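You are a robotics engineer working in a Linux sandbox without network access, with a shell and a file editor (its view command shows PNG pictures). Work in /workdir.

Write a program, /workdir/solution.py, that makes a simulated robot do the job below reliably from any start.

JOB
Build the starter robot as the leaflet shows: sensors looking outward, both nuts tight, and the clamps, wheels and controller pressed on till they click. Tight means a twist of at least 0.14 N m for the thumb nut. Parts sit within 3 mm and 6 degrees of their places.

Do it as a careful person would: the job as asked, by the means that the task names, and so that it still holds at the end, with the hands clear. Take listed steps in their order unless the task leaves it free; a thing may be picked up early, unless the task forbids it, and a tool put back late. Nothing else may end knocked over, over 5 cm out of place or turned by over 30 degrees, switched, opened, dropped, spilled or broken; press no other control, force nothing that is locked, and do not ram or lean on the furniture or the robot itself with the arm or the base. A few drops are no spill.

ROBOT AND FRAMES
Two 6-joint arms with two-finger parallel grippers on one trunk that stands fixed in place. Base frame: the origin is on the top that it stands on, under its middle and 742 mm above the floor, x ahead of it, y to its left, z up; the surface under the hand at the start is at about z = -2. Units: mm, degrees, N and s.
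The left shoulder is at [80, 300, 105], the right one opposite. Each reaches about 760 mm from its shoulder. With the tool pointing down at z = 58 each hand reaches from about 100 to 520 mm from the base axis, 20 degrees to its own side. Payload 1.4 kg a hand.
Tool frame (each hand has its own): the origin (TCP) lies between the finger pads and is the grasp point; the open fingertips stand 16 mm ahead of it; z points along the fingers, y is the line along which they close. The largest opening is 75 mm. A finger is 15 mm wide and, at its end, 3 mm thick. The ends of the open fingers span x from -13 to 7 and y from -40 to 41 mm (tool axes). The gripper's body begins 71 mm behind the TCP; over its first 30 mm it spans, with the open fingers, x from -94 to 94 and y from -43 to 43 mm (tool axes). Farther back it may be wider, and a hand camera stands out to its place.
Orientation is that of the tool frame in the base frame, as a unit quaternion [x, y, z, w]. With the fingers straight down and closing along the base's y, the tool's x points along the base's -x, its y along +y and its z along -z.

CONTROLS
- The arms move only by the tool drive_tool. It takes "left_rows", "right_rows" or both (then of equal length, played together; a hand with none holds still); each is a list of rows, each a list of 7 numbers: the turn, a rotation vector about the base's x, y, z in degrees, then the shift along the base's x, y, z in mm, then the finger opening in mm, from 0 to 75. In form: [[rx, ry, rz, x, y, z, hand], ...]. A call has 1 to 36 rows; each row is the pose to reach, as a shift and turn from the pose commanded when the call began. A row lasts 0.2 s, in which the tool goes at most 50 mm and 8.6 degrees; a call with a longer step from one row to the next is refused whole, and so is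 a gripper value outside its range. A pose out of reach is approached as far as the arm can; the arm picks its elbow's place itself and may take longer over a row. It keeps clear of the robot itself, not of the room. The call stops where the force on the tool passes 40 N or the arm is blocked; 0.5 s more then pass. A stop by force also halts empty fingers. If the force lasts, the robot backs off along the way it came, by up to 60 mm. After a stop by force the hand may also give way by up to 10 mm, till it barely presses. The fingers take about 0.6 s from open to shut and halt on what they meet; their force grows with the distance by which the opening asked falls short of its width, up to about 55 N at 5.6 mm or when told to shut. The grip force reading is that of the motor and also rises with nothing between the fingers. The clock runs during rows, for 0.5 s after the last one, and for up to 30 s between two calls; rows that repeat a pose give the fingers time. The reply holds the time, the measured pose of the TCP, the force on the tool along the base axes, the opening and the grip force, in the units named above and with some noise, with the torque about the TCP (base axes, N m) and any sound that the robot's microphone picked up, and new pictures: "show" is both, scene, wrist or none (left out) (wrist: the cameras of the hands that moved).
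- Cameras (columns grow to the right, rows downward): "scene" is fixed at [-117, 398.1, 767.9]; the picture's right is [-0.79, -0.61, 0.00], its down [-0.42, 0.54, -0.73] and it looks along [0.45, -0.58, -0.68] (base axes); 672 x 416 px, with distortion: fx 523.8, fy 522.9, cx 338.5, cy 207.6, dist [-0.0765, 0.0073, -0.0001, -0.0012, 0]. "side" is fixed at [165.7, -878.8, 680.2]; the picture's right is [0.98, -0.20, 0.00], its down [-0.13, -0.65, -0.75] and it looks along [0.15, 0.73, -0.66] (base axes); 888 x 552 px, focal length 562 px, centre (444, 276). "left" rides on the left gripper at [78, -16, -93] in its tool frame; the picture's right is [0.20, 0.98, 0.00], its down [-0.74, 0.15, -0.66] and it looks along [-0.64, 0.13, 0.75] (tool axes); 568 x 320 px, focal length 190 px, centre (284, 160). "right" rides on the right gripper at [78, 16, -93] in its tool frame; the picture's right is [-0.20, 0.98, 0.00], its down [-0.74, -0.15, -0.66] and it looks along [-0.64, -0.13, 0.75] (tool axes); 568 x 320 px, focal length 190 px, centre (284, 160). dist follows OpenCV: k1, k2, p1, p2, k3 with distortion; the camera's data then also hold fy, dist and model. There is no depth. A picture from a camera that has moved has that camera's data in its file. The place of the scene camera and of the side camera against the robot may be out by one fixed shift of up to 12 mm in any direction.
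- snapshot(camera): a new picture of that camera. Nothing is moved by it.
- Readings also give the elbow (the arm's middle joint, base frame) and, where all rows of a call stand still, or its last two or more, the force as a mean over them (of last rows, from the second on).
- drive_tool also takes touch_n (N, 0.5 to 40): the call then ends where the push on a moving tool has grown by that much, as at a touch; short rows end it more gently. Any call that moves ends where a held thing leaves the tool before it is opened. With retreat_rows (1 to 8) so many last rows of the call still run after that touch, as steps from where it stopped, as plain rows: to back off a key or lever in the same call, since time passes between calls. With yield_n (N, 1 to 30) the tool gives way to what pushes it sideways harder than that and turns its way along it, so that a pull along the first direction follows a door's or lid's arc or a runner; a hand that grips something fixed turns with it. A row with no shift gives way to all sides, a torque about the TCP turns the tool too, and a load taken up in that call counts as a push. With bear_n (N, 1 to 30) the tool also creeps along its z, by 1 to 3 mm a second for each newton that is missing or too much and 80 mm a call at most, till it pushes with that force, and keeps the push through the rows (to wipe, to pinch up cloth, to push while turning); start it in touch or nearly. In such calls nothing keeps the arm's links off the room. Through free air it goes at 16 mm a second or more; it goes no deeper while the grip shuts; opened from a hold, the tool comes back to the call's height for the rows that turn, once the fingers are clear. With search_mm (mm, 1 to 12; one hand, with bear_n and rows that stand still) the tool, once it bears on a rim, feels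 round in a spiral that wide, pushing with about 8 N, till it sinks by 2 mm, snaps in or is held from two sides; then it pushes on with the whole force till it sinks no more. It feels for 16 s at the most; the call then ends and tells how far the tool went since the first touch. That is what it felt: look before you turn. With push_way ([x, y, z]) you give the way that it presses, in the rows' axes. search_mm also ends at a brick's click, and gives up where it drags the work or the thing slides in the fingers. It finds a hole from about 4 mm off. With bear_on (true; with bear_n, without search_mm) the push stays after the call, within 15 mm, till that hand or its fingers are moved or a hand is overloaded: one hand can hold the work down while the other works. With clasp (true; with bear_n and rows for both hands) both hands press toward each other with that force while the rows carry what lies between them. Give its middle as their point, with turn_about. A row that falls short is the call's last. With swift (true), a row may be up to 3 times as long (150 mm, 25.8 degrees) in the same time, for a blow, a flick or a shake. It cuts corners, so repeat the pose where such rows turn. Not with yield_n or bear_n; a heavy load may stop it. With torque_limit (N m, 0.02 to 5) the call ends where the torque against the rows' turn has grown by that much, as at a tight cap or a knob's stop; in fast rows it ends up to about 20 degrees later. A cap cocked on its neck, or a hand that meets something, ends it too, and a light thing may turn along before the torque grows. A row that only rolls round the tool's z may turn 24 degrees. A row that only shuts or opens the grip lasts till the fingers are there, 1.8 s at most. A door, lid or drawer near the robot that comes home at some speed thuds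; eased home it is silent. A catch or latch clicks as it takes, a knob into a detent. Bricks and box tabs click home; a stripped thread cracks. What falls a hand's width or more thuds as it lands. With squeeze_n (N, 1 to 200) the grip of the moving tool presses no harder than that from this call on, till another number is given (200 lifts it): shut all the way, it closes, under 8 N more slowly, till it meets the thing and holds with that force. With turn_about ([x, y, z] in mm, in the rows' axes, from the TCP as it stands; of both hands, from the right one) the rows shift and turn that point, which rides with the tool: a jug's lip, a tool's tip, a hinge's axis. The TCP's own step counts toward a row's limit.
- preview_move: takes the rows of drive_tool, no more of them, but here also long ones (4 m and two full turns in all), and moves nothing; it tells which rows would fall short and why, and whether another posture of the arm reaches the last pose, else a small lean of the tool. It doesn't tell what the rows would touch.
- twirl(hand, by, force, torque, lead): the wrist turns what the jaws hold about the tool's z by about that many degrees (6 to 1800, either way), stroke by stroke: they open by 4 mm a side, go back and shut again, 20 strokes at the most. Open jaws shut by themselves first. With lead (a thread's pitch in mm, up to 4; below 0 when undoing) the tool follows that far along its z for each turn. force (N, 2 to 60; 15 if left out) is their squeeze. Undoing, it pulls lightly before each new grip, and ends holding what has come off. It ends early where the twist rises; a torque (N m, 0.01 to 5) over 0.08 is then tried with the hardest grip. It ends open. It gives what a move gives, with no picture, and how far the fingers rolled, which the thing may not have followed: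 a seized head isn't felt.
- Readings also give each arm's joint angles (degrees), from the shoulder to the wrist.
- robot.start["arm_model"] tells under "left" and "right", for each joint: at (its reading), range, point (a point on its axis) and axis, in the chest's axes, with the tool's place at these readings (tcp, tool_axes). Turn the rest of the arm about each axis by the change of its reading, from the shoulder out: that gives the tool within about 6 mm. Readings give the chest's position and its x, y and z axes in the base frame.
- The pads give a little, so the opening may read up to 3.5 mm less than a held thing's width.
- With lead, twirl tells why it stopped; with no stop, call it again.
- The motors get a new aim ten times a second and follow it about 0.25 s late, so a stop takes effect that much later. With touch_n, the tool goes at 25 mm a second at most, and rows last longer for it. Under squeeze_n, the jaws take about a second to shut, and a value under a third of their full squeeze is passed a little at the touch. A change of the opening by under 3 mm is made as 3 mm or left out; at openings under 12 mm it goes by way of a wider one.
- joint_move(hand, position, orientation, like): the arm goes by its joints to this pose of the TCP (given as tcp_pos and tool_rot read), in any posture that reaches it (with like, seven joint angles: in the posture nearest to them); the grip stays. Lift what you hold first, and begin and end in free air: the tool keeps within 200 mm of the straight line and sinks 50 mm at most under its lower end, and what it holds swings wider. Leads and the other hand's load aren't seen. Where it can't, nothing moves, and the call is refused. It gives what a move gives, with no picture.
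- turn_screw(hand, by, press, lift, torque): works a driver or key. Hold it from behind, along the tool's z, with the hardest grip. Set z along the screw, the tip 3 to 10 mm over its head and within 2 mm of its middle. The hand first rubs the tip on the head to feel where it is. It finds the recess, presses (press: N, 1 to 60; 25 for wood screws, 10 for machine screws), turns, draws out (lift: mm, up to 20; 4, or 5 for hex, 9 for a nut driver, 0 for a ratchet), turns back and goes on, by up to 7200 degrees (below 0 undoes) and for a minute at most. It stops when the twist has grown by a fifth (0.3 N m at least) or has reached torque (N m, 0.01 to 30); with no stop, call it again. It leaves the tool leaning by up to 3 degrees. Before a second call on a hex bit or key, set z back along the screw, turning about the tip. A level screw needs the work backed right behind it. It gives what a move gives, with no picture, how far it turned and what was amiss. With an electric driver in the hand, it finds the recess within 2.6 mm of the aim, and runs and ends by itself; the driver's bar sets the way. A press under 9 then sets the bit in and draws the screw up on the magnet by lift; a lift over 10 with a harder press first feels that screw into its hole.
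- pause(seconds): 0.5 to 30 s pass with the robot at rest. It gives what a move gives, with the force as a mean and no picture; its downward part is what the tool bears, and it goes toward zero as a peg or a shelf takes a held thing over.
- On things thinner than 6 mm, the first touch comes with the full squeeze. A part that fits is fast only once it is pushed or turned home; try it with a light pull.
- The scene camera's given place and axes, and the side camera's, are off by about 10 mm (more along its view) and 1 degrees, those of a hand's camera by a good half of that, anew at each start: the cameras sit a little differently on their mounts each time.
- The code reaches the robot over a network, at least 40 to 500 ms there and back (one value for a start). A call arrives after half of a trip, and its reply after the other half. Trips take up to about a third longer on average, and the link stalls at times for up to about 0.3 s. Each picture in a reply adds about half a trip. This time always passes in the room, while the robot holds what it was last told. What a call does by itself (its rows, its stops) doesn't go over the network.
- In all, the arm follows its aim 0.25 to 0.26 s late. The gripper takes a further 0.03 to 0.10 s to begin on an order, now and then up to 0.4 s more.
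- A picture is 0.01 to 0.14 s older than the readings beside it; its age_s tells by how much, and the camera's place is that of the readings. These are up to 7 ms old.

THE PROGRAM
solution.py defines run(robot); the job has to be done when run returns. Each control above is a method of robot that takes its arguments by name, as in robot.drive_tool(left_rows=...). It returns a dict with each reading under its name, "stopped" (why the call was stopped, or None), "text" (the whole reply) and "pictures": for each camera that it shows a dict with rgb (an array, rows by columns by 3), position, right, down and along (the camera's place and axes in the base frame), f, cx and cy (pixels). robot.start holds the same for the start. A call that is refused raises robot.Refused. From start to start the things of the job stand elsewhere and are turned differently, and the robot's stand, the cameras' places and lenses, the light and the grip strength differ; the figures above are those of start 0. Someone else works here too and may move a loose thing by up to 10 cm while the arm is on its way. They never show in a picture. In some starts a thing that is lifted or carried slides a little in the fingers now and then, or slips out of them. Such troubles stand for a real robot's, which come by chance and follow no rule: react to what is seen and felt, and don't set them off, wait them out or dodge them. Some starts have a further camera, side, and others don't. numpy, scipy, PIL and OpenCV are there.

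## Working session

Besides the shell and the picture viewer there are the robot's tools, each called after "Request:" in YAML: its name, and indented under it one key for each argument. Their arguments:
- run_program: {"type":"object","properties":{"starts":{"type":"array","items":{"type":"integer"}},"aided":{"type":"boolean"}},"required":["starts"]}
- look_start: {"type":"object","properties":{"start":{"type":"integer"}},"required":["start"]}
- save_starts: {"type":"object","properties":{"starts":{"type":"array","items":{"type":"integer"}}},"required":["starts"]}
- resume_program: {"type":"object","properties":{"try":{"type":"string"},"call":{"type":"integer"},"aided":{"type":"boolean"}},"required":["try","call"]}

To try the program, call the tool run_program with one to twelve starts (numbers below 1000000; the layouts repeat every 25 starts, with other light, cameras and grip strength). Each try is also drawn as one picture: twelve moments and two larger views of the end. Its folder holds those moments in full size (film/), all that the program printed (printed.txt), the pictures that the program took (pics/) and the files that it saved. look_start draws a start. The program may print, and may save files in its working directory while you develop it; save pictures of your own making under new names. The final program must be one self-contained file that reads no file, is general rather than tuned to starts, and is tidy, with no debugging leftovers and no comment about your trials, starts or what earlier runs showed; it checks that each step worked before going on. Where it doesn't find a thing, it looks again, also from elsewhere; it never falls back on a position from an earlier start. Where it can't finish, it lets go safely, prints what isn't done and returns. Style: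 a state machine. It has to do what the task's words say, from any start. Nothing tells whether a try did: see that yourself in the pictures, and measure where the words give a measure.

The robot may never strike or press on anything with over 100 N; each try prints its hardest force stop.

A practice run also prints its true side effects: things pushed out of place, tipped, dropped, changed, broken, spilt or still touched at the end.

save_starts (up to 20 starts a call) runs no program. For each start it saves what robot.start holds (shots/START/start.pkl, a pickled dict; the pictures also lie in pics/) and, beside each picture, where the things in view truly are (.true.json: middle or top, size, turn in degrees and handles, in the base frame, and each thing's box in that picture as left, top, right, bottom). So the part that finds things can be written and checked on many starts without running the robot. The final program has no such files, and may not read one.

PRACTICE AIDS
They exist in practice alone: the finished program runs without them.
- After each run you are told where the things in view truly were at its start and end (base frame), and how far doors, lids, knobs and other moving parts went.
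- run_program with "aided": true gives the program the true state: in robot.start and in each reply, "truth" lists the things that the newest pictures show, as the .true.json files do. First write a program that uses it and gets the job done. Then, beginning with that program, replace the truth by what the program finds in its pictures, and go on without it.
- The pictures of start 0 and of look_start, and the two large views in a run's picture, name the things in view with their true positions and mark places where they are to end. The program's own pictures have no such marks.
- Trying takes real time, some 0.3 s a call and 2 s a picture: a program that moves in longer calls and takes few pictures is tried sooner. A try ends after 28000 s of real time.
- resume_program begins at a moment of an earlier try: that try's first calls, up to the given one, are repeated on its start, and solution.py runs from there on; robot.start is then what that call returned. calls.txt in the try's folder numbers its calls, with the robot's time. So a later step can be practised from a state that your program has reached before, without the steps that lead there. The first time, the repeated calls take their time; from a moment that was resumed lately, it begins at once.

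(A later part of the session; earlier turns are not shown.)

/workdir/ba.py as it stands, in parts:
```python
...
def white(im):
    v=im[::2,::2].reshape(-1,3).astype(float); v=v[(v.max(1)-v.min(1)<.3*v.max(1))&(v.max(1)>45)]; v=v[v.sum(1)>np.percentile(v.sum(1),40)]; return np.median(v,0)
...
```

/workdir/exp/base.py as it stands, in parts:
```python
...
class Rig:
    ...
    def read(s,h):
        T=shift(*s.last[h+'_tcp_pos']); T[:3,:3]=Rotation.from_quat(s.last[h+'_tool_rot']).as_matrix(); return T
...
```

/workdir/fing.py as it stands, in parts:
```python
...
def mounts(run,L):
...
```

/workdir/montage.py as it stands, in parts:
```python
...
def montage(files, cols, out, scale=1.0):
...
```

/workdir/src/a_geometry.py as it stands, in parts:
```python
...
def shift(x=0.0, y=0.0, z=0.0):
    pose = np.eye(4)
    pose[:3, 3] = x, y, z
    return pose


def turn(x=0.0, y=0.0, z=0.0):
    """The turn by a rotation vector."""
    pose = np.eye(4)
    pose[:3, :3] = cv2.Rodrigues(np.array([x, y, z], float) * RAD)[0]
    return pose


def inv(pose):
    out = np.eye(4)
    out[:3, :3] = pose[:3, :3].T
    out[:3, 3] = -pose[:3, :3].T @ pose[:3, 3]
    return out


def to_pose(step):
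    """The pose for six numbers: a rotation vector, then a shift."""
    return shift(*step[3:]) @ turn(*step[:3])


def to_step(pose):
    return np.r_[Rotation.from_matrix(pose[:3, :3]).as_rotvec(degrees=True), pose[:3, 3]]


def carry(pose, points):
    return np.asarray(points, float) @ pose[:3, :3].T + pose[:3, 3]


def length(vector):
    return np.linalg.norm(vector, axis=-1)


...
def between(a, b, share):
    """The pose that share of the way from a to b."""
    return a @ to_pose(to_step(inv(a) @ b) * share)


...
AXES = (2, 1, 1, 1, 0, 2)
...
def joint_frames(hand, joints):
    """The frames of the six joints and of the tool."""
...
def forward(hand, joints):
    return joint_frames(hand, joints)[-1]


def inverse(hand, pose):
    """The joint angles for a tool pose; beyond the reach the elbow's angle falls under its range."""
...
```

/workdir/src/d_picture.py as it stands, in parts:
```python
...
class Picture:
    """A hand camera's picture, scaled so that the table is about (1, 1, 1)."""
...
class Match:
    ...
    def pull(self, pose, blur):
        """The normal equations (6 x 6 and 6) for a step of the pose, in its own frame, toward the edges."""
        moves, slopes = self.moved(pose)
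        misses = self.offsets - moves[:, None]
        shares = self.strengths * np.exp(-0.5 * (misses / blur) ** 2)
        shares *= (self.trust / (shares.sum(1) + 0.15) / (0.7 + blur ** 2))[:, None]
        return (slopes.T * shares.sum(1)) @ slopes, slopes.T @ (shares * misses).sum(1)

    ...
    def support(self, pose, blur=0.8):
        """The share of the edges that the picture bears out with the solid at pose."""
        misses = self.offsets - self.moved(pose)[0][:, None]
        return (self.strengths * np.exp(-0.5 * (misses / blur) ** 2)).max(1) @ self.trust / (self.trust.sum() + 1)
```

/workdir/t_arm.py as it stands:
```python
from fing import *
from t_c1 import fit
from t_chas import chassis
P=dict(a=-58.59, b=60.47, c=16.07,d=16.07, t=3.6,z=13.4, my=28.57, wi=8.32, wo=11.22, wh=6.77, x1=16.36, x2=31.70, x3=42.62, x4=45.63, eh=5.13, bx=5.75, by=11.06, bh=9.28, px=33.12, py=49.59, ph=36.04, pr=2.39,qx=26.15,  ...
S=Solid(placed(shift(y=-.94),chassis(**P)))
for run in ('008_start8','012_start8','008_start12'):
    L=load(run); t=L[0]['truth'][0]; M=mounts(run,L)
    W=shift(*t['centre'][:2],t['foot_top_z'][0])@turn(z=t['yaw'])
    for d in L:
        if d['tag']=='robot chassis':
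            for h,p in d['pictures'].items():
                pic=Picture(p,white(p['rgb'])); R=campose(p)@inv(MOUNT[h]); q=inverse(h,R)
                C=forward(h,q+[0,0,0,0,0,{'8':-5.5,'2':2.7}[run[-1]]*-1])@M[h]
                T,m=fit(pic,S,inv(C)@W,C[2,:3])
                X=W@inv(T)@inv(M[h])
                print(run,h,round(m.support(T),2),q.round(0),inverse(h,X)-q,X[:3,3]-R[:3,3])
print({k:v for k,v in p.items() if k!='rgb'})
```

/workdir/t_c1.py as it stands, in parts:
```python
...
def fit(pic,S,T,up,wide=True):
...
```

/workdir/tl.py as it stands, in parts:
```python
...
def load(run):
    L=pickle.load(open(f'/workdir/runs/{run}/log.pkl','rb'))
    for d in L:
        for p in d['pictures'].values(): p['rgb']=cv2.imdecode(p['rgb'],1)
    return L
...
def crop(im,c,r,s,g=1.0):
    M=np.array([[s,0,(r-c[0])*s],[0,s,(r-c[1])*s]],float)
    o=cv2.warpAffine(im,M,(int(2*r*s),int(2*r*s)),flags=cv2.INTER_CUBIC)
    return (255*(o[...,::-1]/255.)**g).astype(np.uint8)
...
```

```bash
cd /workdir && cat >> fing.py <<'E'
def rq(d,h):
    q=(np.array(d[h+'_joint angles'])[[0,1,3,4,5,6]]-[0,0,0,0,90,0])*([-1,1,1,1,-1,-1] if h=='left' else 1)
    T=between(forward(h,q),rd(d,h),.4); T[:3,3]=d[h+'_tcp_pos']
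    return inverse(h,T)
E
python3 - <<'E'
s=open('/workdir/t_arm.py').read()
s=s[:s.index('for run in')]+'''
from scipy.optimize import least_squares
for runs,off in ((('008_start8','012_start8'),[0.2,-1,1,0,-1.2,-6]),(('008_start12',),[0,1,-1.5,2,-1.2,2])):
    V=[]
    for run in runs:
      L=load(run); t=L[0]['truth'][0]; M=mounts(runs[0],L)
      W=shift(*t['centre'][:2],t['foot_top_z'][0])@turn(z=t['yaw'])
      for k,d in enumerate(L):
        if d['tag']=='robot chassis':
            for h,p in d['pictures'].items():
                pic=Picture(p,white(p['rgb'])); q=rq(d,h)
                C=forward(h,q+off)@M[h]
                T,m=fit(pic,S,inv(C)@W,C[2,:3],False)
                V.append((q,T,m.pull(T,.6)[0],m.support(T),q-rq(L[k-1],h)))
    def res(x,raw=False):
        W2=shift(*x[6:9])@W@turn(z=x[9]); r=[]
        for q,T,H,s,dq in V:
            Tp=inv(forward(h,q+x[:6])@to_pose(x[10:16])@M[h])@W2
            if raw: print(round(s,2),q.round(0),np.sign(dq),inverse(h,W2@inv(T)@inv(to_pose(x[10:16])@M[h]))-q-x[:6],to_step(inv(T)@Tp))
            r.append(np.linalg.cholesky(np.linalg.inv(np.linalg.inv(H)+np.eye(6)*.1**2)).T@to_step(inv(T)@Tp))
        return np.r_[np.hstack(r),x[6:10]/.3,x[10:]/.3]
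    o=least_squares(res,np.r_[off,np.zeros(10)]); print(o.x,np.sqrt(np.mean(o.fun**2))); res(o.x,True)
'''
open('/workdir/t_arm.py','w').write(s)
E
python3 t_arm.py
```

```text
[ 0.87 -0.32  0.4   0.24 -0.45 -5.73 -0.36  0.22  1.16  0.13 -0.19 -0.29  0.28  1.41 -0.36 -2.2 ] 3.1688873804865745
0.56 [-62.   9. 112.  65. -21.  72.] [-1.  1.  1. -1. -1. -1.] [-0.37 -0.26  0.7  -0.69 -0.7  -0.59] [ 0.82 -0.34  0.1  -0.04  0.99 -0.34]
0.57 [-35.   4. 110.  68.  12. 100.] [ 1. -1. -1.  1.  1.  1.] [-0.69 -0.41  0.51 -0.61 -0.78 -0.85] [ 0.86  0.18  0.11  0.14  0.28 -0.36]
0.55 [-35.   2. 113.  58.   9.  50.] [ 1. -1.  1. -1. -1. -1.] [-0.48 -0.32  0.34 -0.23 -0.75 -0.64] [ 0.6   0.29  0.24 -0.87  0.   -0.08]
0.59 [-48.  26.  88.  79.  -9.  34.] [-1.  1. -1.  1. -1. -1.] [-0.5  -0.2   0.71 -0.84 -0.78 -0.97] [ 1.09 -0.07  0.26  0.64  0.65 -1.62]
0.59 [-35.  25.  87.  77.  -0.  -0.] [ 1. -1. -1. -1.  1. -1.] [-0.43 -0.2   0.46 -0.62 -0.51 -0.5 ] [ 0.68  0.04 -0.02  0.96  0.29 -1.36]
0.61 [-35.   1. 114.  54.  -0.  -0.] [ 1. -1.  1. -1.  1. -1.] [-0.33 -0.31  0.33 -0.17 -0.48 -0.33] [ 0.42  0.11  0.09 -0.56 -0.21 -0.07]
0.59 [-35.   1. 113.  58.  -9. -49.] [-1.  1. -1.  1. -1. -1.] [-0.33 -0.34  0.35 -0.11 -0.39 -0.27] [ 0.37  0.08 -0.02 -0.62 -0.55  0.01]
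0.56 [-22.  26.  88.  79.   9. -34.] [ 1.  1. -1.  1.  1.  1.] [-0.38 -0.71  0.84 -0.97 -0.5  -0.52] [ 0.98 -0.06  0.02  0.75  0.84 -1.28]
0.57 [ -8.   9. 113.  65.  21. -72.] [ 1. -1.  1. -1.  1. -1.] [-0.47 -0.52  0.16 -0.32 -0.47 -0.4 ] [ 0.71  0.2  -0.15  0.65  0.44  0.24]
0.56 [ -35.    4.  110.   68.  -12. -100.] [-1. -1. -1.  1. -1. -1.] [-0.52 -0.58  0.59 -0.36 -0.46 -0.7 ] [ 0.69 -0.13  0.15  0.25 -0.3   0.14]
0.66 [-15.  -2. 121.  57.  38.  83.] [-1.  1.  1. -1. -1. -1.] [-0.45 -0.42 -0.04 -0.18 -0.61 -0.61] [0.55 0.32 0.09 0.09 0.74 1.01]
0.64 [-15.  -4. 113.  67.  38.  83.] [ 1. -1. -1.  1.  1.  1.] [-0.38 -0.48  0.26 -0.17 -0.35 -0.42] [ 0.29  0.19 -0.02 -0.46 -0.92  0.25]
0.6 [-20. -18. 136.  36.  28.  44.] [-1.  1.  1. -1. -1. -1.] [-0.38 -0.22 -0.19  0.33 -0.59 -0.27] [ 0.23  0.36  0.1  -0.63 -0.11  0.85]
0.6 [-20. -20. 127.  46.  28.  44.] [-1. -1. -1.  1. -1. -1.] [-0.17 -0.27 -0.04  0.23 -0.33 -0.13] [ 0.18  0.18  0.07 -0.96 -0.19  0.69]
0.51 [-35. -28. 144.  26.  -0.  -0.] [-1.  1.  1. -1. -1. -1.] [-0.13 -0.35  0.12  0.11 -0.07  0.12] [ 0.17 -0.02 -0.18 -0.4  -0.52  0.51]
0.56 [-35. -29. 134.  37.  -0.   0.] [ 1. -1. -1.  1.  1.  1.] [-0.45 -0.55  0.23  0.12 -0.36 -0.07] [ 0.31 -0.01 -0.18 -0.52 -1.11  0.6 ]
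0.46 [-50. -19. 136.  36. -28. -44.] [-1.  1.  1. -1. -1. -1.] [-0.11 -0.33  0.27 -0.11 -0.15  0.14] [ 0.21 -0.02 -0.15 -0.62 -0.01  0.2 ]
0.55 [-50. -20. 127.  47. -28. -44.] [ 1. -1. -1.  1.  1.  1.] [-0.41 -0.83  0.74 -0.32 -0.43 -0.05] [ 0.5  -0.29 -0.18 -0.67 -0.23  0.26]
0.52 [-55.  -2. 121.  57. -38. -84.] [ 1.  1.  1. -1. -1. -1.] [-0.47 -0.33  0.34 -0.17 -0.49 -0.34] [ 0.55 -0.22 -0.17  0.46 -0.09  0.76]
0.6 [-55.  -4. 112.  67. -38. -83.] [-1. -1. -1.  1.  1.  1.] [-0.75 -0.51  0.74 -0.13 -0.8  -0.85] [ 0.85 -0.22 -0.04 -0.47  0.18  0.19]
[ 0.29 -0.68  1.12  0.4  -0.86  2.07 -3.99  3.11 -0.36  0.06 -0.09 -0.    0.34  1.18 -0.44 -1.39] 3.6832847404774802
0.48 [-61.  17. 103.  65. -21.  76.] [-1.  1.  1. -1. -1. -1.] [-0.04  1.53 -1.71  1.49 -0.23 -0.35] [-1.08 -0.53  0.25 -0.63 -0.23  0.16]
0.47 [-38.  13. 100.  69.  12. 100.] [ 1. -1. -1.  1.  1.  1.] [-0.05  1.   -1.28  1.14  0.04  0.1 ] [-0.36 -0.76 -0.14  0.34  0.34  0.28]
0.47 [-38.  11. 103.  58.   9.  49.] [ 1. -1.  1. -1. -1. -1.] [-0.01  0.54 -0.77  0.89  0.05  0.1 ] [-0.26 -0.59 -0.11  1.03 -0.31  0.47]
0.47 [-49.  35.  75.  83.  -9.  36.] [-1.  1. -1.  1. -1. -1.] [-0.    1.07 -1.31  0.86 -0.19 -0.19] [-0.55 -0.32  0.13 -1.09 -0.01 -0.47]
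0.54 [-38.  35.  72.  81.   0.   0.] [ 1.  1. -1. -1.  1. -1.] [-0.29  0.74 -0.86  0.54 -0.34 -0.24] [-0.53 -0.19 -0.11 -0.36  0.55 -0.72]
0.53 [-38.  10. 105.  53.  -0.   0.] [ 1. -1.  1. -1. -1. -1.] [ 0.05  0.39 -0.51  0.69  0.13  0.21] [-0.18 -0.54 -0.18  1.23 -0.53  0.12]
0.55 [-38.  10. 104.  58.  -9. -49.] [-1.  1. -1.  1. -1. -1.] [-0.13  0.25 -0.37  0.59 -0.28 -0.14] [-0.44 -0.27  0.04  0.98 -0.99  0.26]
0.54 [-26.  35.  74.  83.   9. -35.] [ 1.  1. -1.  1.  1.  1.] [-0.51  0.24 -0.54  0.26 -0.64 -0.53] [-0.72  0.18 -0.14 -0.7   0.58 -0.12]
0.53 [-15.  17. 103.  65.  21. -75.] [ 1. -1.  1. -1.  1. -1.] [-0.58  0.75 -1.36  1.06 -0.7  -0.46] [-0.79 -0.54 -0.24 -0.62  0.4   0.33]
0.49 [ -38.   13.  100.   69.  -12. -100.] [-1. -1. -1.  1. -1. -1.] [-0.27  0.56 -0.81  0.8  -0.38 -0.38] [-0.57 -0.23  0.08 -0.04 -0.26  0.55]
```

```bash
cd /workdir && python3 - <<'E'
s=open('/workdir/t_arm.py').read()
s=s[:s.index('    def res')]+'''    def grav(q):
        F=joint_frames(h,q); pts=[(F[1][:3,3]+F[2][:3,3])/2,(F[2][:3,3]+F[3][:3,3])/2,F[4][:3,3],carry(F[5],[10,0,70])]; ms=[1.3,1.,.8,.8]; first=[1,2,3,5]
        return np.array([sum(np.cross(p-F[j][:3,3],[0,0,-9.81e-3*m])@F[j][:3,AXES[j]] for p,m,f in zip(pts,ms,first) if f>=j) for j in range(6)])
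    G=[grav(v[0]) for v in V]
    def res(x,sig,raw=False):
        W2=shift(*x[6:9])@W@turn(z=x[9]); r=[]
        for (q,T,H,s,dq),g in zip(V,G):
            qq=q+x[:6]+x[17:23]*g+x[23:29]*np.sign(dq)
            Tp=inv(forward(h,qq)@to_pose(x[10:16])@M[h])@W2
            Tp=Tp@shift(z=13.4); Tp[:3,3]/=1+x[16]/100; Tp=Tp@shift(z=-13.4)
            if raw: print(round(s,2),q.round(0),np.sign(dq),g,to_step(inv(T)@Tp))
            r.append(np.linalg.cholesky(np.linalg.inv(np.linalg.inv(H)+np.eye(6)*.1**2)).T@to_step(inv(T)@Tp))
        return np.r_[np.hstack(r),x[6:]/sig]
    for sg,sb in ((.001,.001),(1,.001),(1,.3)):
        sig=np.r_[[.4]*4,[.3]*6,2,[sg]*6,[sb]*6]
        o=least_squares(res,np.r_[off,np.zeros(23)],args=(sig,)); print(np.split(o.x,[6,10,16,17,23]),np.sqrt(np.mean(o.fun**2)))
    res(o.x,sig,True)
'''
open('/workdir/t_arm.py','w').write(s)
E
python3 t_arm.py
```

```text
[array([ 0.86, -0.4 ,  0.45,  0.24, -0.44, -5.62]), array([-0.58,  0.37,  1.74,  0.14]), array([-0.2 , -0.23,  0.15,  0.5 , -0.19, -0.67]), array([-1.29]), array([-0.,  0.,  0.,  0., -0., -0.]), array([-0., -0., -0.,  0.,  0., -0.])] 2.912192743715791
[array([ 0.86, -1.58,  0.13,  0.12, -0.43, -5.74]), array([-1.14,  0.74,  1.4 ,  0.25]), array([-0.25, -0.19,  0.16,  0.82, -0.2 , -0.47]), array([-0.95]), array([0.  , 0.14, 0.12, 0.32, 0.35, 0.03]), array([-0., -0., -0.,  0.,  0., -0.])] 2.2099292134991915
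[array([ 0.88, -1.35,  1.05, -0.32, -0.41, -5.64]), array([-1.13,  0.76,  0.5 ,  0.14]), array([-0.26, -0.22,  0.15,  0.34, -0.19,  0.11]), array([-1.76]), array([-0.  ,  0.11,  0.01,  0.4 ,  0.11,  0.  ]), array([-0.04, -0.05, -0.01,  0.04, -0.01, -0.1 ])] 1.9324644844398422
0.56 [-62.   9. 112.  65. -21.  72.] [-1.  1.  1. -1. -1. -1.] [ 0.    6.04  4.75 -0.2   0.26 -0.  ] [ 0.74  0.1   0.14 -0.5   0.47 -0.42]
0.57 [-35.   4. 110.  68.  12. 100.] [ 1. -1. -1.  1.  1.  1.] [ 0.    5.67  5.08 -0.04 -0.04 -0.  ] [ 0.68  0.36 -0.    0.25  0.21 -0.08]
0.55 [-35.   2. 113.  58.   9.  50.] [ 1. -1.  1. -1. -1. -1.] [ 0.    5.56  5.28  0.18 -0.03  0.  ] [ 0.41  0.44  0.33 -0.83  0.04  0.13]
0.59 [-48.  26.  88.  79.  -9.  34.] [-1.  1. -1.  1. -1. -1.] [ 0.    8.33  4.68 -0.44  0.12 -0.  ] [ 1.    0.07  0.29  0.3   0.14 -0.65]
0.59 [-35.  25.  87.  77.  -0.  -0.] [ 1. -1. -1. -1.  1. -1.] [ 0.    8.38  4.79 -0.34  0.   -0.  ] [0.64 0.06 0.08 0.37 0.04 0.23]
0.61 [-35.   1. 114.  54.  -0.  -0.] [ 1. -1.  1. -1.  1. -1.] [ 0.    5.47  5.38  0.28  0.   -0.  ] [ 0.32  0.18  0.18 -0.33  0.14  0.12]
0.59 [-35.   1. 113.  58.  -9. -49.] [-1.  1. -1.  1. -1. -1.] [0.   5.48 5.29 0.19 0.03 0.  ] [ 0.34  0.23 -0.   -0.28 -0.22 -0.22]
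0.56 [-22.  26.  88.  79.   9. -34.] [ 1.  1. -1.  1.  1.  1.] [ 0.    8.34  4.69 -0.43 -0.12  0.  ] [ 0.9  -0.02 -0.07 -0.02  0.61 -0.35]
0.57 [ -8.   9. 113.  65.  21. -72.] [ 1. -1.  1. -1.  1. -1.] [ 0.    6.06  4.73 -0.22 -0.26 -0.  ] [ 0.5   0.38 -0.04  0.08  0.32  0.55]
0.56 [ -35.    4.  110.   68.  -12. -100.] [-1. -1. -1.  1. -1. -1.] [ 0.    5.65  5.07 -0.04  0.03  0.  ] [ 0.71  0.07  0.16  0.13 -0.22  0.41]
0.66 [-15.  -2. 121.  57.  38.  83.] [-1.  1.  1. -1. -1. -1.] [ 0.    4.79  5.13  0.11 -0.27 -0.  ] [ 0.08  0.55  0.06 -0.02  0.25  0.51]
0.64 [-15.  -4. 113.  67.  38.  83.] [ 1. -1. -1.  1.  1.  1.] [ 0.    4.68  5.28  0.1  -0.27  0.  ] [ 0.08  0.25 -0.14 -0.35 -0.66 -0.37]
0.6 [-20. -18. 136.  36.  28.  44.] [-1.  1.  1. -1. -1. -1.] [ 0.    3.09  5.73  0.69 -0.19  0.  ] [-0.14  0.53  0.09 -0.18  0.13  0.14]
0.6 [-20. -20. 127.  46.  28.  44.] [-1. -1. -1.  1. -1. -1.] [ 0.    3.03  5.87  0.68 -0.19  0.  ] [-0.04  0.23  0.05 -0.15  0.4  -0.  ]
0.51 [-35. -28. 144.  26.  -0.  -0.] [-1.  1.  1. -1. -1. -1.] [ 0.    2.12  6.08  0.99  0.   -0.  ] [-0.03  0.18 -0.18  0.44 -0.15 -0.1 ]
0.56 [-35. -29. 134.  37.  -0.   0.] [ 1. -1. -1.  1.  1.  1.] [ 0.    2.1   6.18  0.99  0.   -0.  ] [ 0.31  0.1  -0.28  0.47  0.09  0.07]
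0.46 [-50. -19. 136.  36. -28. -44.] [-1.  1.  1. -1. -1. -1.] [0.   3.05 5.75 0.7  0.19 0.  ] [ 0.18  0.25 -0.15  0.02  0.1  -0.48]
0.55 [-50. -20. 127.  47. -28. -44.] [ 1. -1. -1.  1.  1.  1.] [ 0.    2.96  5.88  0.69  0.19 -0.  ] [ 0.56 -0.08 -0.28  0.01  0.49 -0.41]
0.52 [-55.  -2. 121.  57. -38. -84.] [ 1.  1.  1. -1. -1. -1.] [0.   4.83 5.14 0.12 0.27 0.  ] [ 0.6   0.15 -0.11  0.05  0.08  0.34]
0.6 [-55.  -4. 112.  67. -38. -83.] [-1. -1. -1.  1.  1.  1.] [ 0.    4.73  5.28  0.1   0.27 -0.  ] [ 0.91  0.1  -0.22 -0.6   0.14 -0.37]
[array([ 0.28, -0.52,  1.14,  0.54, -0.86,  2.16]), array([-4.89,  3.81, -0.33,  0.07]), array([-0.06, -0.16,  0.25,  0.21, -0.33,  0.14]), array([-1.49]), array([-0., -0.,  0.,  0., -0.,  0.]), array([-0.,  0.,  0., -0.,  0., -0.])] 2.9817516318495056
[array([ 0.26,  1.65,  1.63,  1.51, -0.88,  2.02]), array([-1.06,  0.77, -0.25,  0.25]), array([-0.04, -0.16,  0.21,  0.88, -0.27,  0.35]), array([-0.79]), array([ 0.  , -0.13, -0.48,  1.22, -1.78, -0.  ]), array([-0.,  0.,  0., -0.,  0.,  0.])] 1.4022171585911272
[array([ 0.24,  2.17,  1.24,  1.48, -0.92,  2.05]), array([-0.75,  0.53,  0.05,  0.27]), array([-0.  , -0.23,  0.11,  0.61, -0.15,  0.22]), array([-1.48]), array([ 0.  , -0.16, -0.42,  1.03, -1.75,  0.  ]), array([-0.07,  0.06,  0.04,  0.04,  0.01, -0.01])] 1.0332643563694828
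0.48 [-61.  17. 103.  65. -21.  76.] [-1.  1.  1. -1. -1. -1.] [ 0.    7.25  4.82 -0.17  0.27 -0.  ] [-0.33 -0.34  0.25  0.05 -0.26 -0.18]
0.47 [-38.  13. 100.  69.  12. 100.] [ 1. -1. -1.  1.  1.  1.] [ 0.    7.03  5.08 -0.04 -0.03 -0.  ] [-0.14  0.08 -0.05  0.09  0.06 -0.05]
0.47 [-38.  11. 103.  58.   9.  49.] [ 1. -1.  1. -1. -1. -1.] [ 0.    6.86  5.28  0.17 -0.03  0.  ] [-0.1   0.24  0.01 -0.11 -0.01  0.11]
0.47 [-49.  35.  75.  83.  -9.  36.] [-1.  1. -1.  1. -1. -1.] [ 0.    9.56  4.75 -0.42  0.13 -0.  ] [-0.46 -0.41  0.14 -0.03 -0.01 -0.14]
0.54 [-38.  35.  72.  81.   0.   0.] [ 1.  1. -1. -1.  1. -1.] [ 0.    9.71  4.83 -0.35  0.    0.  ] [-0.6  -0.3  -0.01  0.14 -0.12 -0.15]
0.53 [-38.  10. 105.  53.  -0.   0.] [ 1. -1.  1. -1. -1. -1.] [ 0.    6.8   5.37  0.28  0.   -0.  ] [ 0.08  0.1  -0.06 -0.24 -0.01 -0.39]
0.55 [-38.  10. 104.  58.  -9. -49.] [-1.  1. -1.  1. -1. -1.] [0.   6.8  5.31 0.19 0.03 0.  ] [0.08 0.29 0.02 0.06 0.09 0.19]
0.54 [-26.  35.  74.  83.   9. -35.] [ 1.  1. -1.  1.  1.  1.] [ 0.    9.61  4.75 -0.42 -0.13  0.  ] [-0.79  0.15 -0.11 -0.15 -0.05  0.35]
0.53 [-15.  17. 103.  65.  21. -75.] [ 1. -1.  1. -1.  1. -1.] [ 0.    7.3   4.79 -0.19 -0.27 -0.  ] [-0.95  0.03 -0.2  -0.17 -0.01 -0.25]
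0.49 [ -38.   13.  100.   69.  -12. -100.] [-1. -1. -1.  1. -1. -1.] [ 0.    7.04  5.08 -0.04  0.04  0.  ] [0.03 0.1  0.08 0.17 0.23 0.28]
```

```bash
cd /workdir && python3 - <<'E'
import pickle
d=pickle.load(open('shots/8/start.pkl','rb'))
print(d['arm_model']['left'])
s=open('/workdir/t_arm.py').read()
s=s.replace("W2=shift(*x[6:9])@W@turn(z=x[9])","W2=shift(*x[6:9])@W@turn(x[29],x[30],x[9])")
s=s.replace("Tp=inv(forward(h,qq)@","F1=joint_frames(h,qq)[1]; Tp=inv(F1@turn(z=x[31])@inv(F1)@forward(h,qq)@")
s=s.replace("for sg,sb in ((.001,.001),(1,.001),(1,.3)):","for sg,sb,st,sd in ((.001,.001,1,.001),(.001,.001,.001,2),(1,.001,1,.001),(1,.001,.001,2),(1,.3,1,2)):").replace("[sb]*6]","[sb]*6,st,st,sd]").replace("np.zeros(23)","np.zeros(26)").replace("17,23]","17,23,29]")
s=s.replace("print(np.split(o.x,[6,10,16,17,23,29])","print(*np.split(o.x,[6,10,16,17,23,29])").replace("q.round(0),np.sign(dq),g,","q.round(0),")
open('/workdir/t_arm.py','w').write(s)
E
python3 t_arm.py
```

```text
{'at': [0.39, 25.77, 0.0, 76.01, 79.63, 89.66, 0.33], 'range': [[-148.0, 173.0], [-88.0, 118.0], [0.0, 0.0], [2.0, 175.0], [-88.0, 88.0], [2.0, 178.0], [-118.0, 118.0]], 'point': [[60.0, 300.0, -40.9], [80.0, 299.8, 0.0], [80.0, 299.8, 0.0], [194.8, 299.1, 237.8], [446.9, 297.4, 246.5], [484.5, 297.1, 171.5], [444.2, 297.2, 137.2]], 'axis': [[0.0, 0.0, -1.0], [0.0067, 1.0, 0.0], [0.0, 0.0, 0.0], [0.0067, 1.0, 0.0], [0.0067, 1.0, 0.0], [0.9997, -0.0067, -0.0246], [0.0247, 0.0058, 0.9997]], 'slides': [False, False, False, False, False, False, False], 'tcp': [396.9, 296.5, 7.3], 'tool_axes': [[-0.9997, 0.001, 0.0247], [0.0008, 1.0, -0.0058], [-0.0247, -0.0058, -0.9997]]}
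[ 0.97  1.09 -0.39  0.89 -0.33 -5.78] [-1.53  0.94 -0.71  0.53] [-0.12  0.04 -0.07 -0.01  0.09 -1.09] [-1.32] [ 0.  0.  0.  0. -0.  0.] [-0. -0. -0.  0.  0. -0.] [-1.53  0.96 -0.  ] 2.209056550480486
[ 0.73 -0.39  0.45  0.24 -0.46 -5.54] [-0.57  0.39  1.72  0.03] [-0.16 -0.23  0.17  0.51 -0.22 -0.67] [-1.29] [-0.  0.  0.  0. -0. -0.] [-0. -0. -0.  0.  0. -0.] [-0.   -0.    0.13] 2.873800440742365
[ 0.96 -0.7  -0.01  0.57 -0.33 -5.89] [-1.81  1.12  0.26  0.62] [-0.17 -0.11 -0.06  0.59  0.08 -0.51] [-0.99] [-0.    0.12  0.05  0.35  0.56  0.04] [-0. -0. -0.  0.  0. -0.] [-1.02  0.26 -0.  ] 1.7979290003109634
[ 0.74 -1.57  0.13  0.12 -0.45 -5.66] [-1.13  0.75  1.39  0.15] [-0.21 -0.19  0.17  0.83 -0.23 -0.49] [-0.95] [-0.    0.14  0.12  0.32  0.34  0.02] [-0. -0. -0.  0.  0. -0.] [-0.   -0.    0.12] 2.1779608189651256
[ 0.94 -0.99  0.88 -0.06 -0.32 -5.78] [-1.46  0.9   0.18  0.51] [-0.18 -0.19 -0.08  0.23  0.1   0.03] [-1.75] [ 0.    0.1  -0.01  0.4   0.23  0.01] [-0.04 -0.05 -0.01  0.03 -0.   -0.06] [-0.72 -0.12  0.04] 1.563693660818132
0.56 [-62.   9. 112.  65. -21.  72.] [ 0.13 -0.29 -0.01 -0.24  0.33 -0.22]
0.57 [-35.   4. 110.  68.  12. 100.] [ 0.27 -0.11 -0.03  0.26  0.08 -0.02]
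0.55 [-35.   2. 113.  58.   9.  50.] [ 0.11  0.03  0.24 -0.7  -0.06  0.17]
0.59 [-48.  26.  88.  79.  -9.  34.] [ 0.45 -0.33  0.12  0.48 -0.03 -0.56]
0.59 [-35.  25.  87.  77.  -0.  -0.] [ 0.2  -0.29 -0.07  0.54 -0.07  0.23]
0.61 [-35.   1. 114.  54.  -0.  -0.] [ 0.01 -0.08  0.09 -0.23  0.04  0.14]
0.59 [-35.   1. 113.  58.  -9. -49.] [-0.1   0.07 -0.09 -0.22 -0.41 -0.21]
0.56 [-22.  26.  88.  79.   9. -34.] [ 0.48 -0.31 -0.15  0.09  0.38 -0.44]
0.57 [ -8.   9. 113.  65.  21. -72.] [ 0.17  0.12 -0.18  0.12  0.07  0.35]
0.56 [ -35.    4.  110.   68.  -12. -100.] [ 0.14 -0.13  0.05  0.24 -0.37  0.45]
0.66 [-15.  -2. 121.  57.  38.  83.] [-0.06  0.11  0.07  0.08  0.13  0.38]
0.64 [-15.  -4. 113.  67.  38.  83.] [-0.12 -0.15 -0.07 -0.21 -0.6  -0.54]
0.6 [-20. -18. 136.  36.  28.  44.] [-0.24  0.24  0.12 -0.16  0.06  0.01]
0.6 [-20. -20. 127.  46.  28.  44.] [-0.16 -0.05  0.09 -0.09  0.64 -0.19]
0.51 [-35. -28. 144.  26.  -0.  -0.] [-0.22  0.   -0.12  0.46 -0.17 -0.11]
0.56 [-35. -29. 134.  37.  -0.   0.] [ 0.07 -0.09 -0.15  0.46  0.29 -0.01]
0.46 [-50. -19. 136.  36. -28. -44.] [-0.2   0.14 -0.09  0.05  0.04 -0.37]
0.55 [-50. -20. 127.  47. -28. -44.] [ 0.16 -0.22 -0.16  0.    0.6  -0.36]
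0.52 [-55.  -2. 121.  57. -38. -84.] [ 0.05  0.04 -0.1   0.19 -0.01  0.5 ]
0.6 [-55.  -4. 112.  67. -38. -83.] [ 0.37 -0.04 -0.14 -0.51  0.17 -0.25]
[ 0.35 -1.2   1.7  -0.02 -0.77  2.18] [-4.21  3.25  0.22  0.2 ] [ 0.04 -0.11  0.15  0.48 -0.2   0.26] [-1.23] [-0. -0.  0.  0. -0.  0.] [-0.  0.  0. -0.  0. -0.] [0.73 0.51 0.  ] 2.8351624830200404
[-0.21 -0.53  1.15  0.53 -0.74  2.22] [-4.9   3.81 -0.34  0.1 ] [-0.05 -0.15  0.22  0.19 -0.29  0.15] [-1.5] [ 0. -0.  0.  0. -0.  0.] [-0.  0.  0. -0.  0. -0.] [0.   0.   0.58] 2.9121622490970016
[ 0.32 -0.42  0.85  0.15 -0.81  2.06] [-0.53  0.34  0.27  0.34] [ 0.06 -0.07  0.13  1.17 -0.17  0.46] [-0.4] [ 0.   -0.05 -0.02  0.76 -1.59  0.  ] [-0.  0.  0.  0.  0.  0.] [0.96 1.01 0.  ] 1.1169169204765022
[-0.16  1.65  1.63  1.49 -0.76  2.07] [-1.06  0.77 -0.26  0.28] [-0.03 -0.16  0.17  0.85 -0.23  0.35] [-0.82] [ 0.   -0.13 -0.47  1.21 -1.8  -0.01] [-0.  0.  0. -0.  0.  0.] [0.  0.  0.5] 1.346441321817682
[ 0.12  0.59  0.97  0.48 -0.78  2.11] [-0.53  0.33  0.26  0.37] [ 0.07 -0.13  0.05  0.82 -0.06  0.31] [-1.16] [-0.   -0.09 -0.15  0.79 -1.51 -0.  ] [-0.07  0.03  0.02  0.03  0.01  0.01] [0.73 0.64 0.22] 0.8231594138153249
0.48 [-61.  17. 103.  65. -21.  76.] [-0.38 -0.27  0.18 -0.06 -0.1  -0.34]
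0.47 [-38.  13. 100.  69.  12. 100.] [ 0.21 -0.06 -0.02  0.15  0.05 -0.  ]
0.47 [-38.  11. 103.  58.   9.  49.] [ 0.2   0.17  0.    0.01 -0.    0.15]
0.47 [-49.  35.  75.  83.  -9.  36.] [-0.18 -0.3   0.1  -0.09  0.01 -0.1 ]
0.54 [-38.  35.  72.  81.   0.   0.] [-0.25 -0.22 -0.04  0.15 -0.11 -0.12]
0.53 [-38.  10. 105.  53.  -0.   0.] [ 0.26  0.07 -0.06 -0.21  0.03 -0.28]
0.55 [-38.  10. 104.  58.  -9. -49.] [0.15 0.17 0.02 0.02 0.09 0.09]
0.54 [-26.  35.  74.  83.   9. -35.] [-0.37  0.08 -0.1  -0.05 -0.02  0.38]
0.53 [-15.  17. 103.  65.  21. -75.] [-0.42 -0.32 -0.26 -0.05  0.06 -0.47]
0.49 [ -38.   13.  100.   69.  -12. -100.] [ 0.12 -0.07  0.06  0.09  0.21  0.28]
```

```bash
cd /workdir
cat > t_v.py <<'E'
from fing import *
OFF={('8','left'):[.9,-.4,.45,.24,-.44,-5.6]}
def crops(run,tag,idx,size=380,rad=None,pos=None):
    L=load(run); M=mounts(run,L); out=[]
    ds=[d for d in L if d['tag']==tag and d['pictures']]
    for d in [ds[i] for i in idx]:
        for h,p in d['pictures'].items():
            C=forward(h,rq(d,h)+OFF.get((run.split('start')[1],h),0))@M[h]
            if pos is None:
                t=min([t for t in L[0]['truth'] if t['name']==tag],key=lambda t:length(np.array(t['centre'])-d[h+'_tcp_pos'])); X=t['centre']; r=length(np.array(t['size']))/2+4
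            else: X=pos
            c=carry(inv(C),X); u=c[:2]/c[2]*p['f']+[p['cx'],p['cy']]
            out.append(crop(p['rgb'],u,(rad or r)/c[2]*p['f'],size/2/((rad or r)/c[2]*p['f']),.7)[::-1,::-1][:size-1,:size-1])
    return out
if __name__=='__main__':
    montage(sum([crops('008_start8',n,[0,2,5,6,9]) for n in sys.argv[1:]],[]),5,'/tmp/m.png')
E
python3 t_v.py 'square motor' 'motor clamp' 'wall sensor'
```

```text
(no output)
```

View /tmp/m.png

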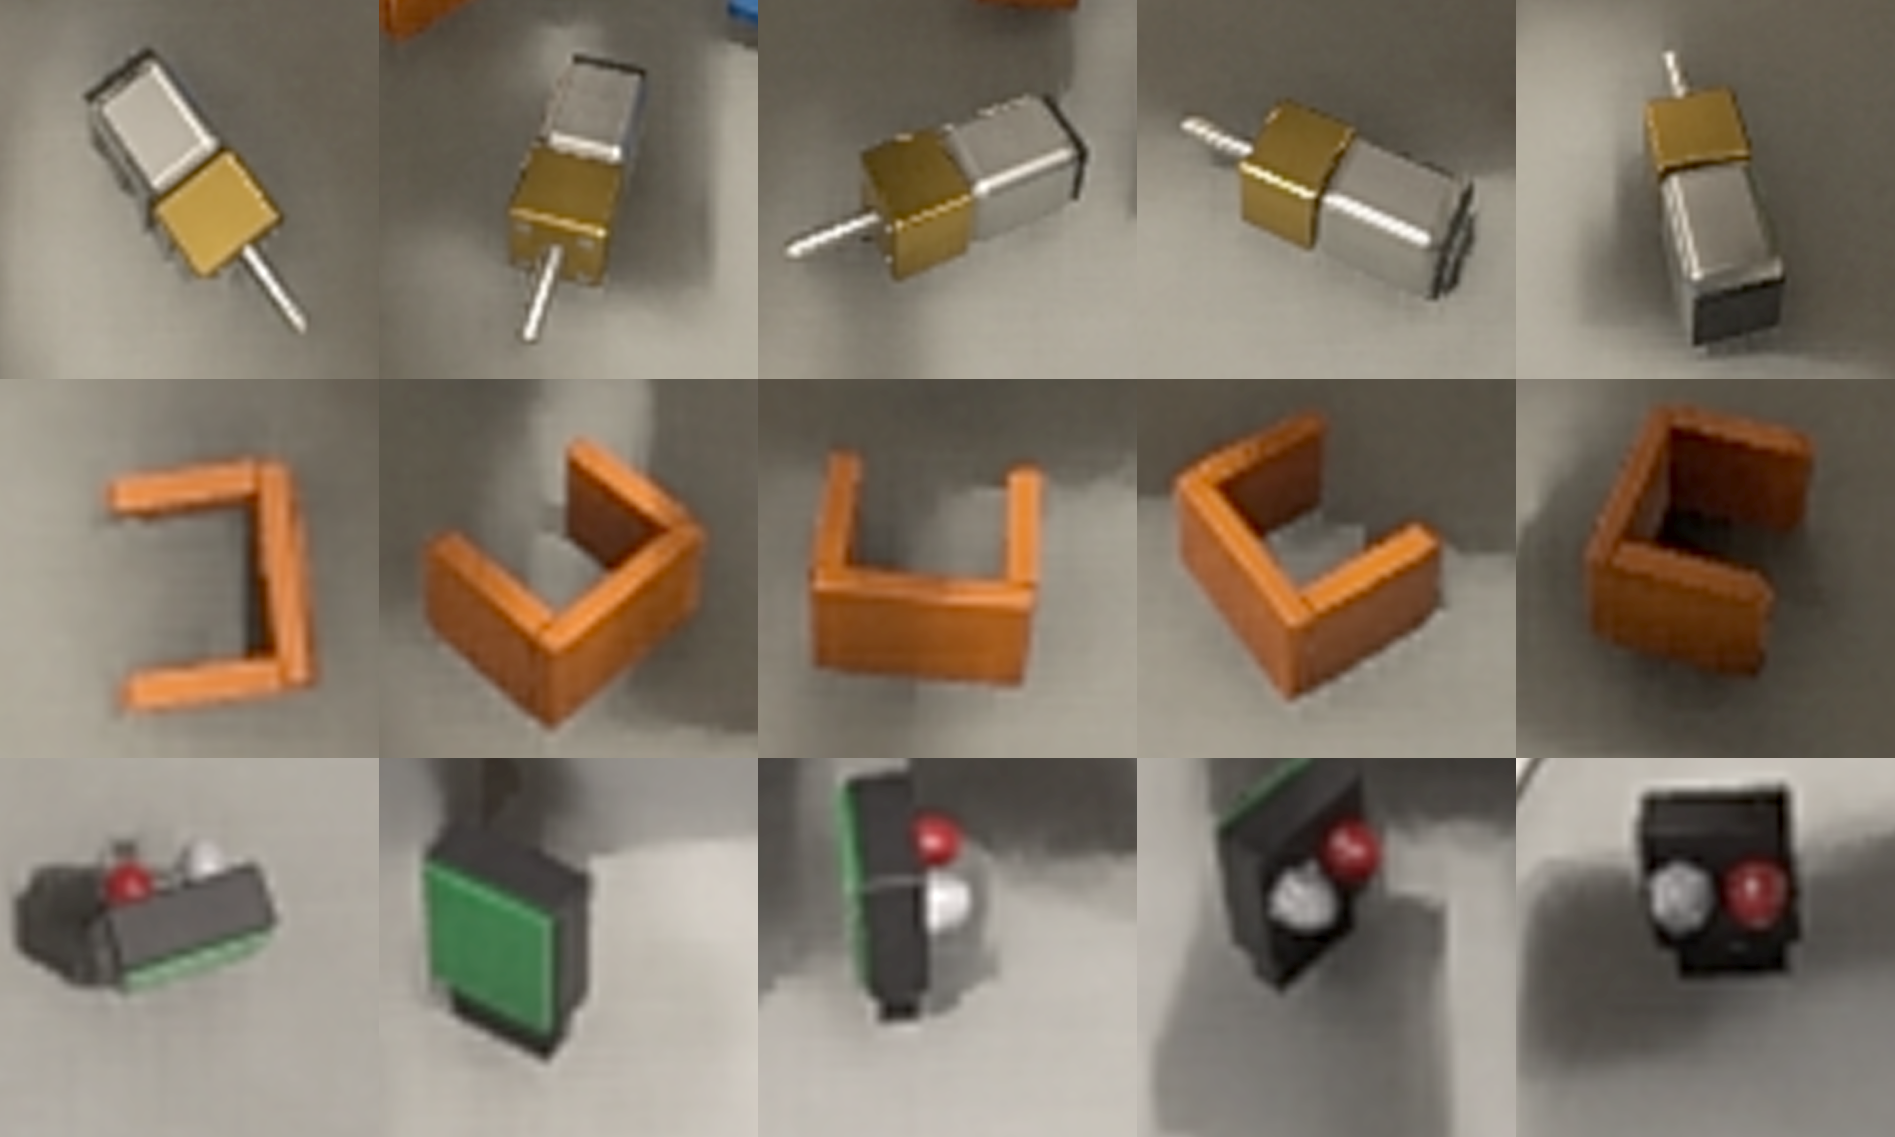

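```bash
cd /workdir && cat > t_v2.py <<'E'
from t_v import *
o=crops('012_start8','drive wheel',[0,2,4],320)+crops('008_start8','drive wheel',[0,5,9],320)
o+=crops('012_start8','thumb nut',[0,2],320)+crops('008_start8','thumb nut',[5],320)+crops('008_start8','spacer',[0,5],320)+crops('008_start8','yellow battery',[2],320)
o+=crops('009_start0','controller',[0,1,3,4,6,7],320,30,(388,-165,5))
montage(o,6,'/tmp/m.png')
E
python3 t_v2.py
```

```text
(no output)
```

View /tmp/m.png

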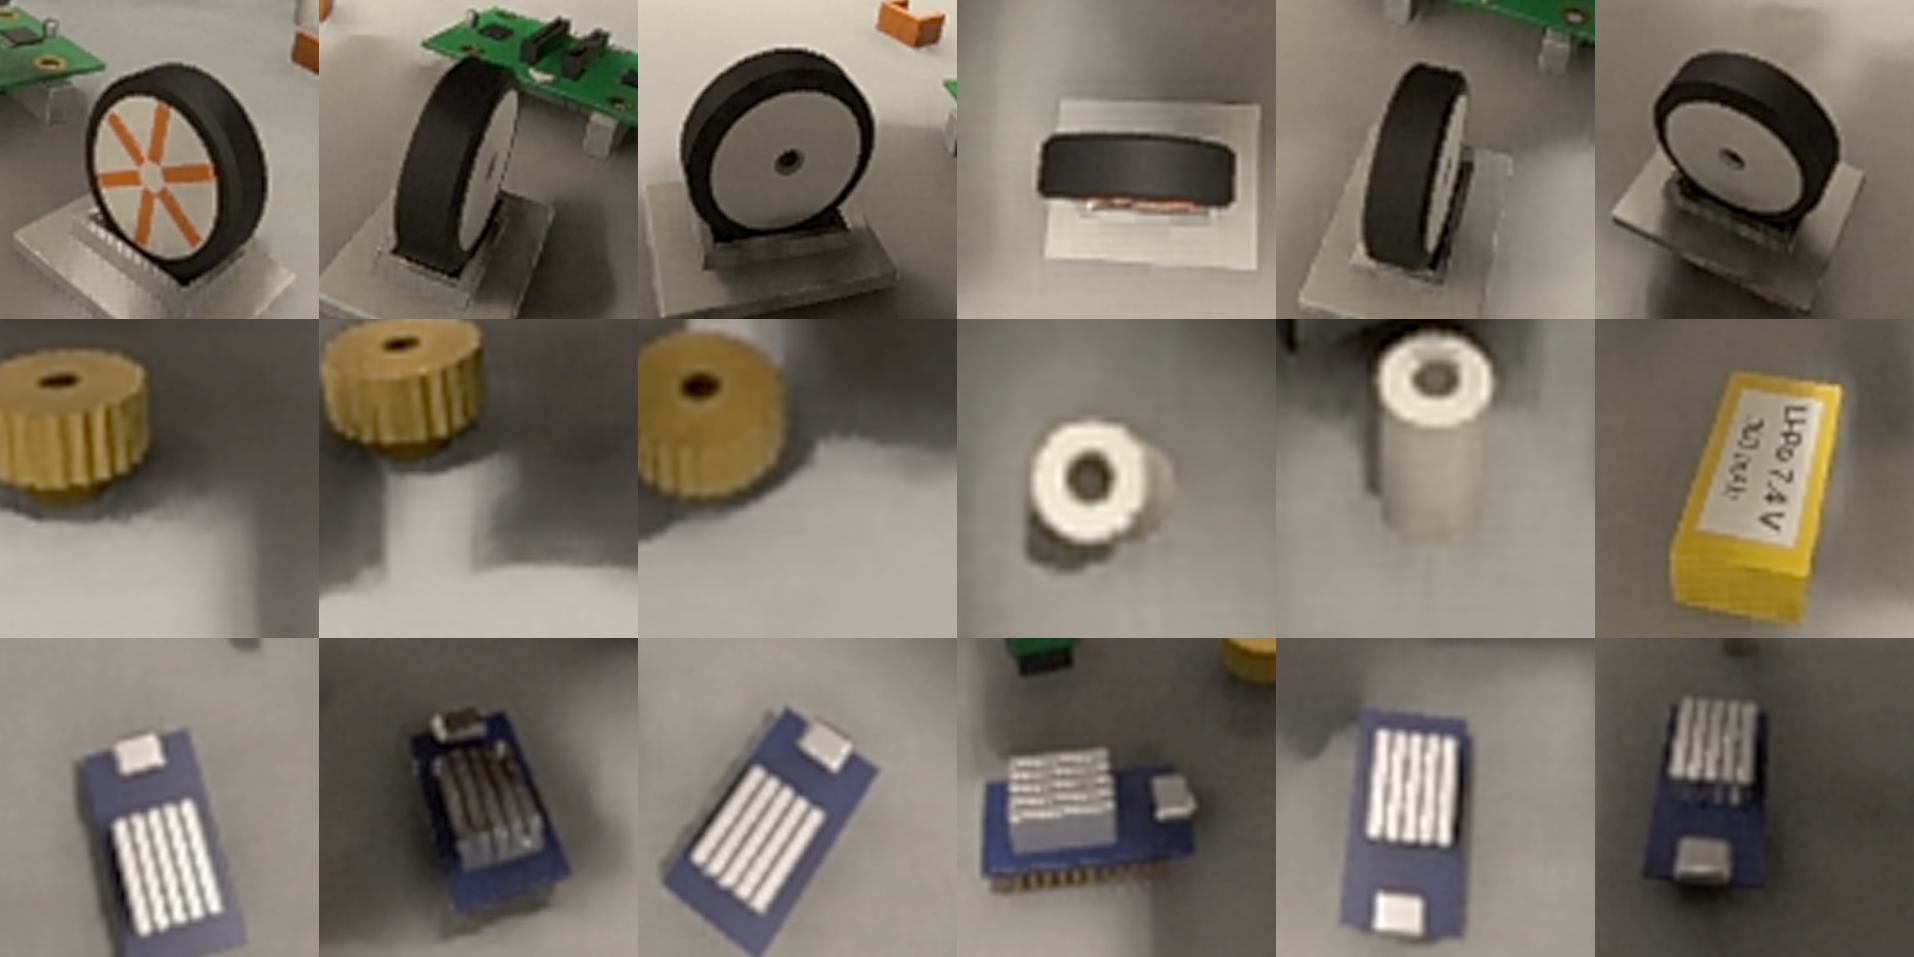

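```bash
cd /workdir && cat > t_v2.py <<'E'
from t_v import *
o=crops('012_start8','deck board',[0,2],620,58)+crops('008_start8','deck board',[3],620,54)
montage(o,3,'/tmp/m.png')
E
python3 t_v2.py
```

```text
(no output)
```

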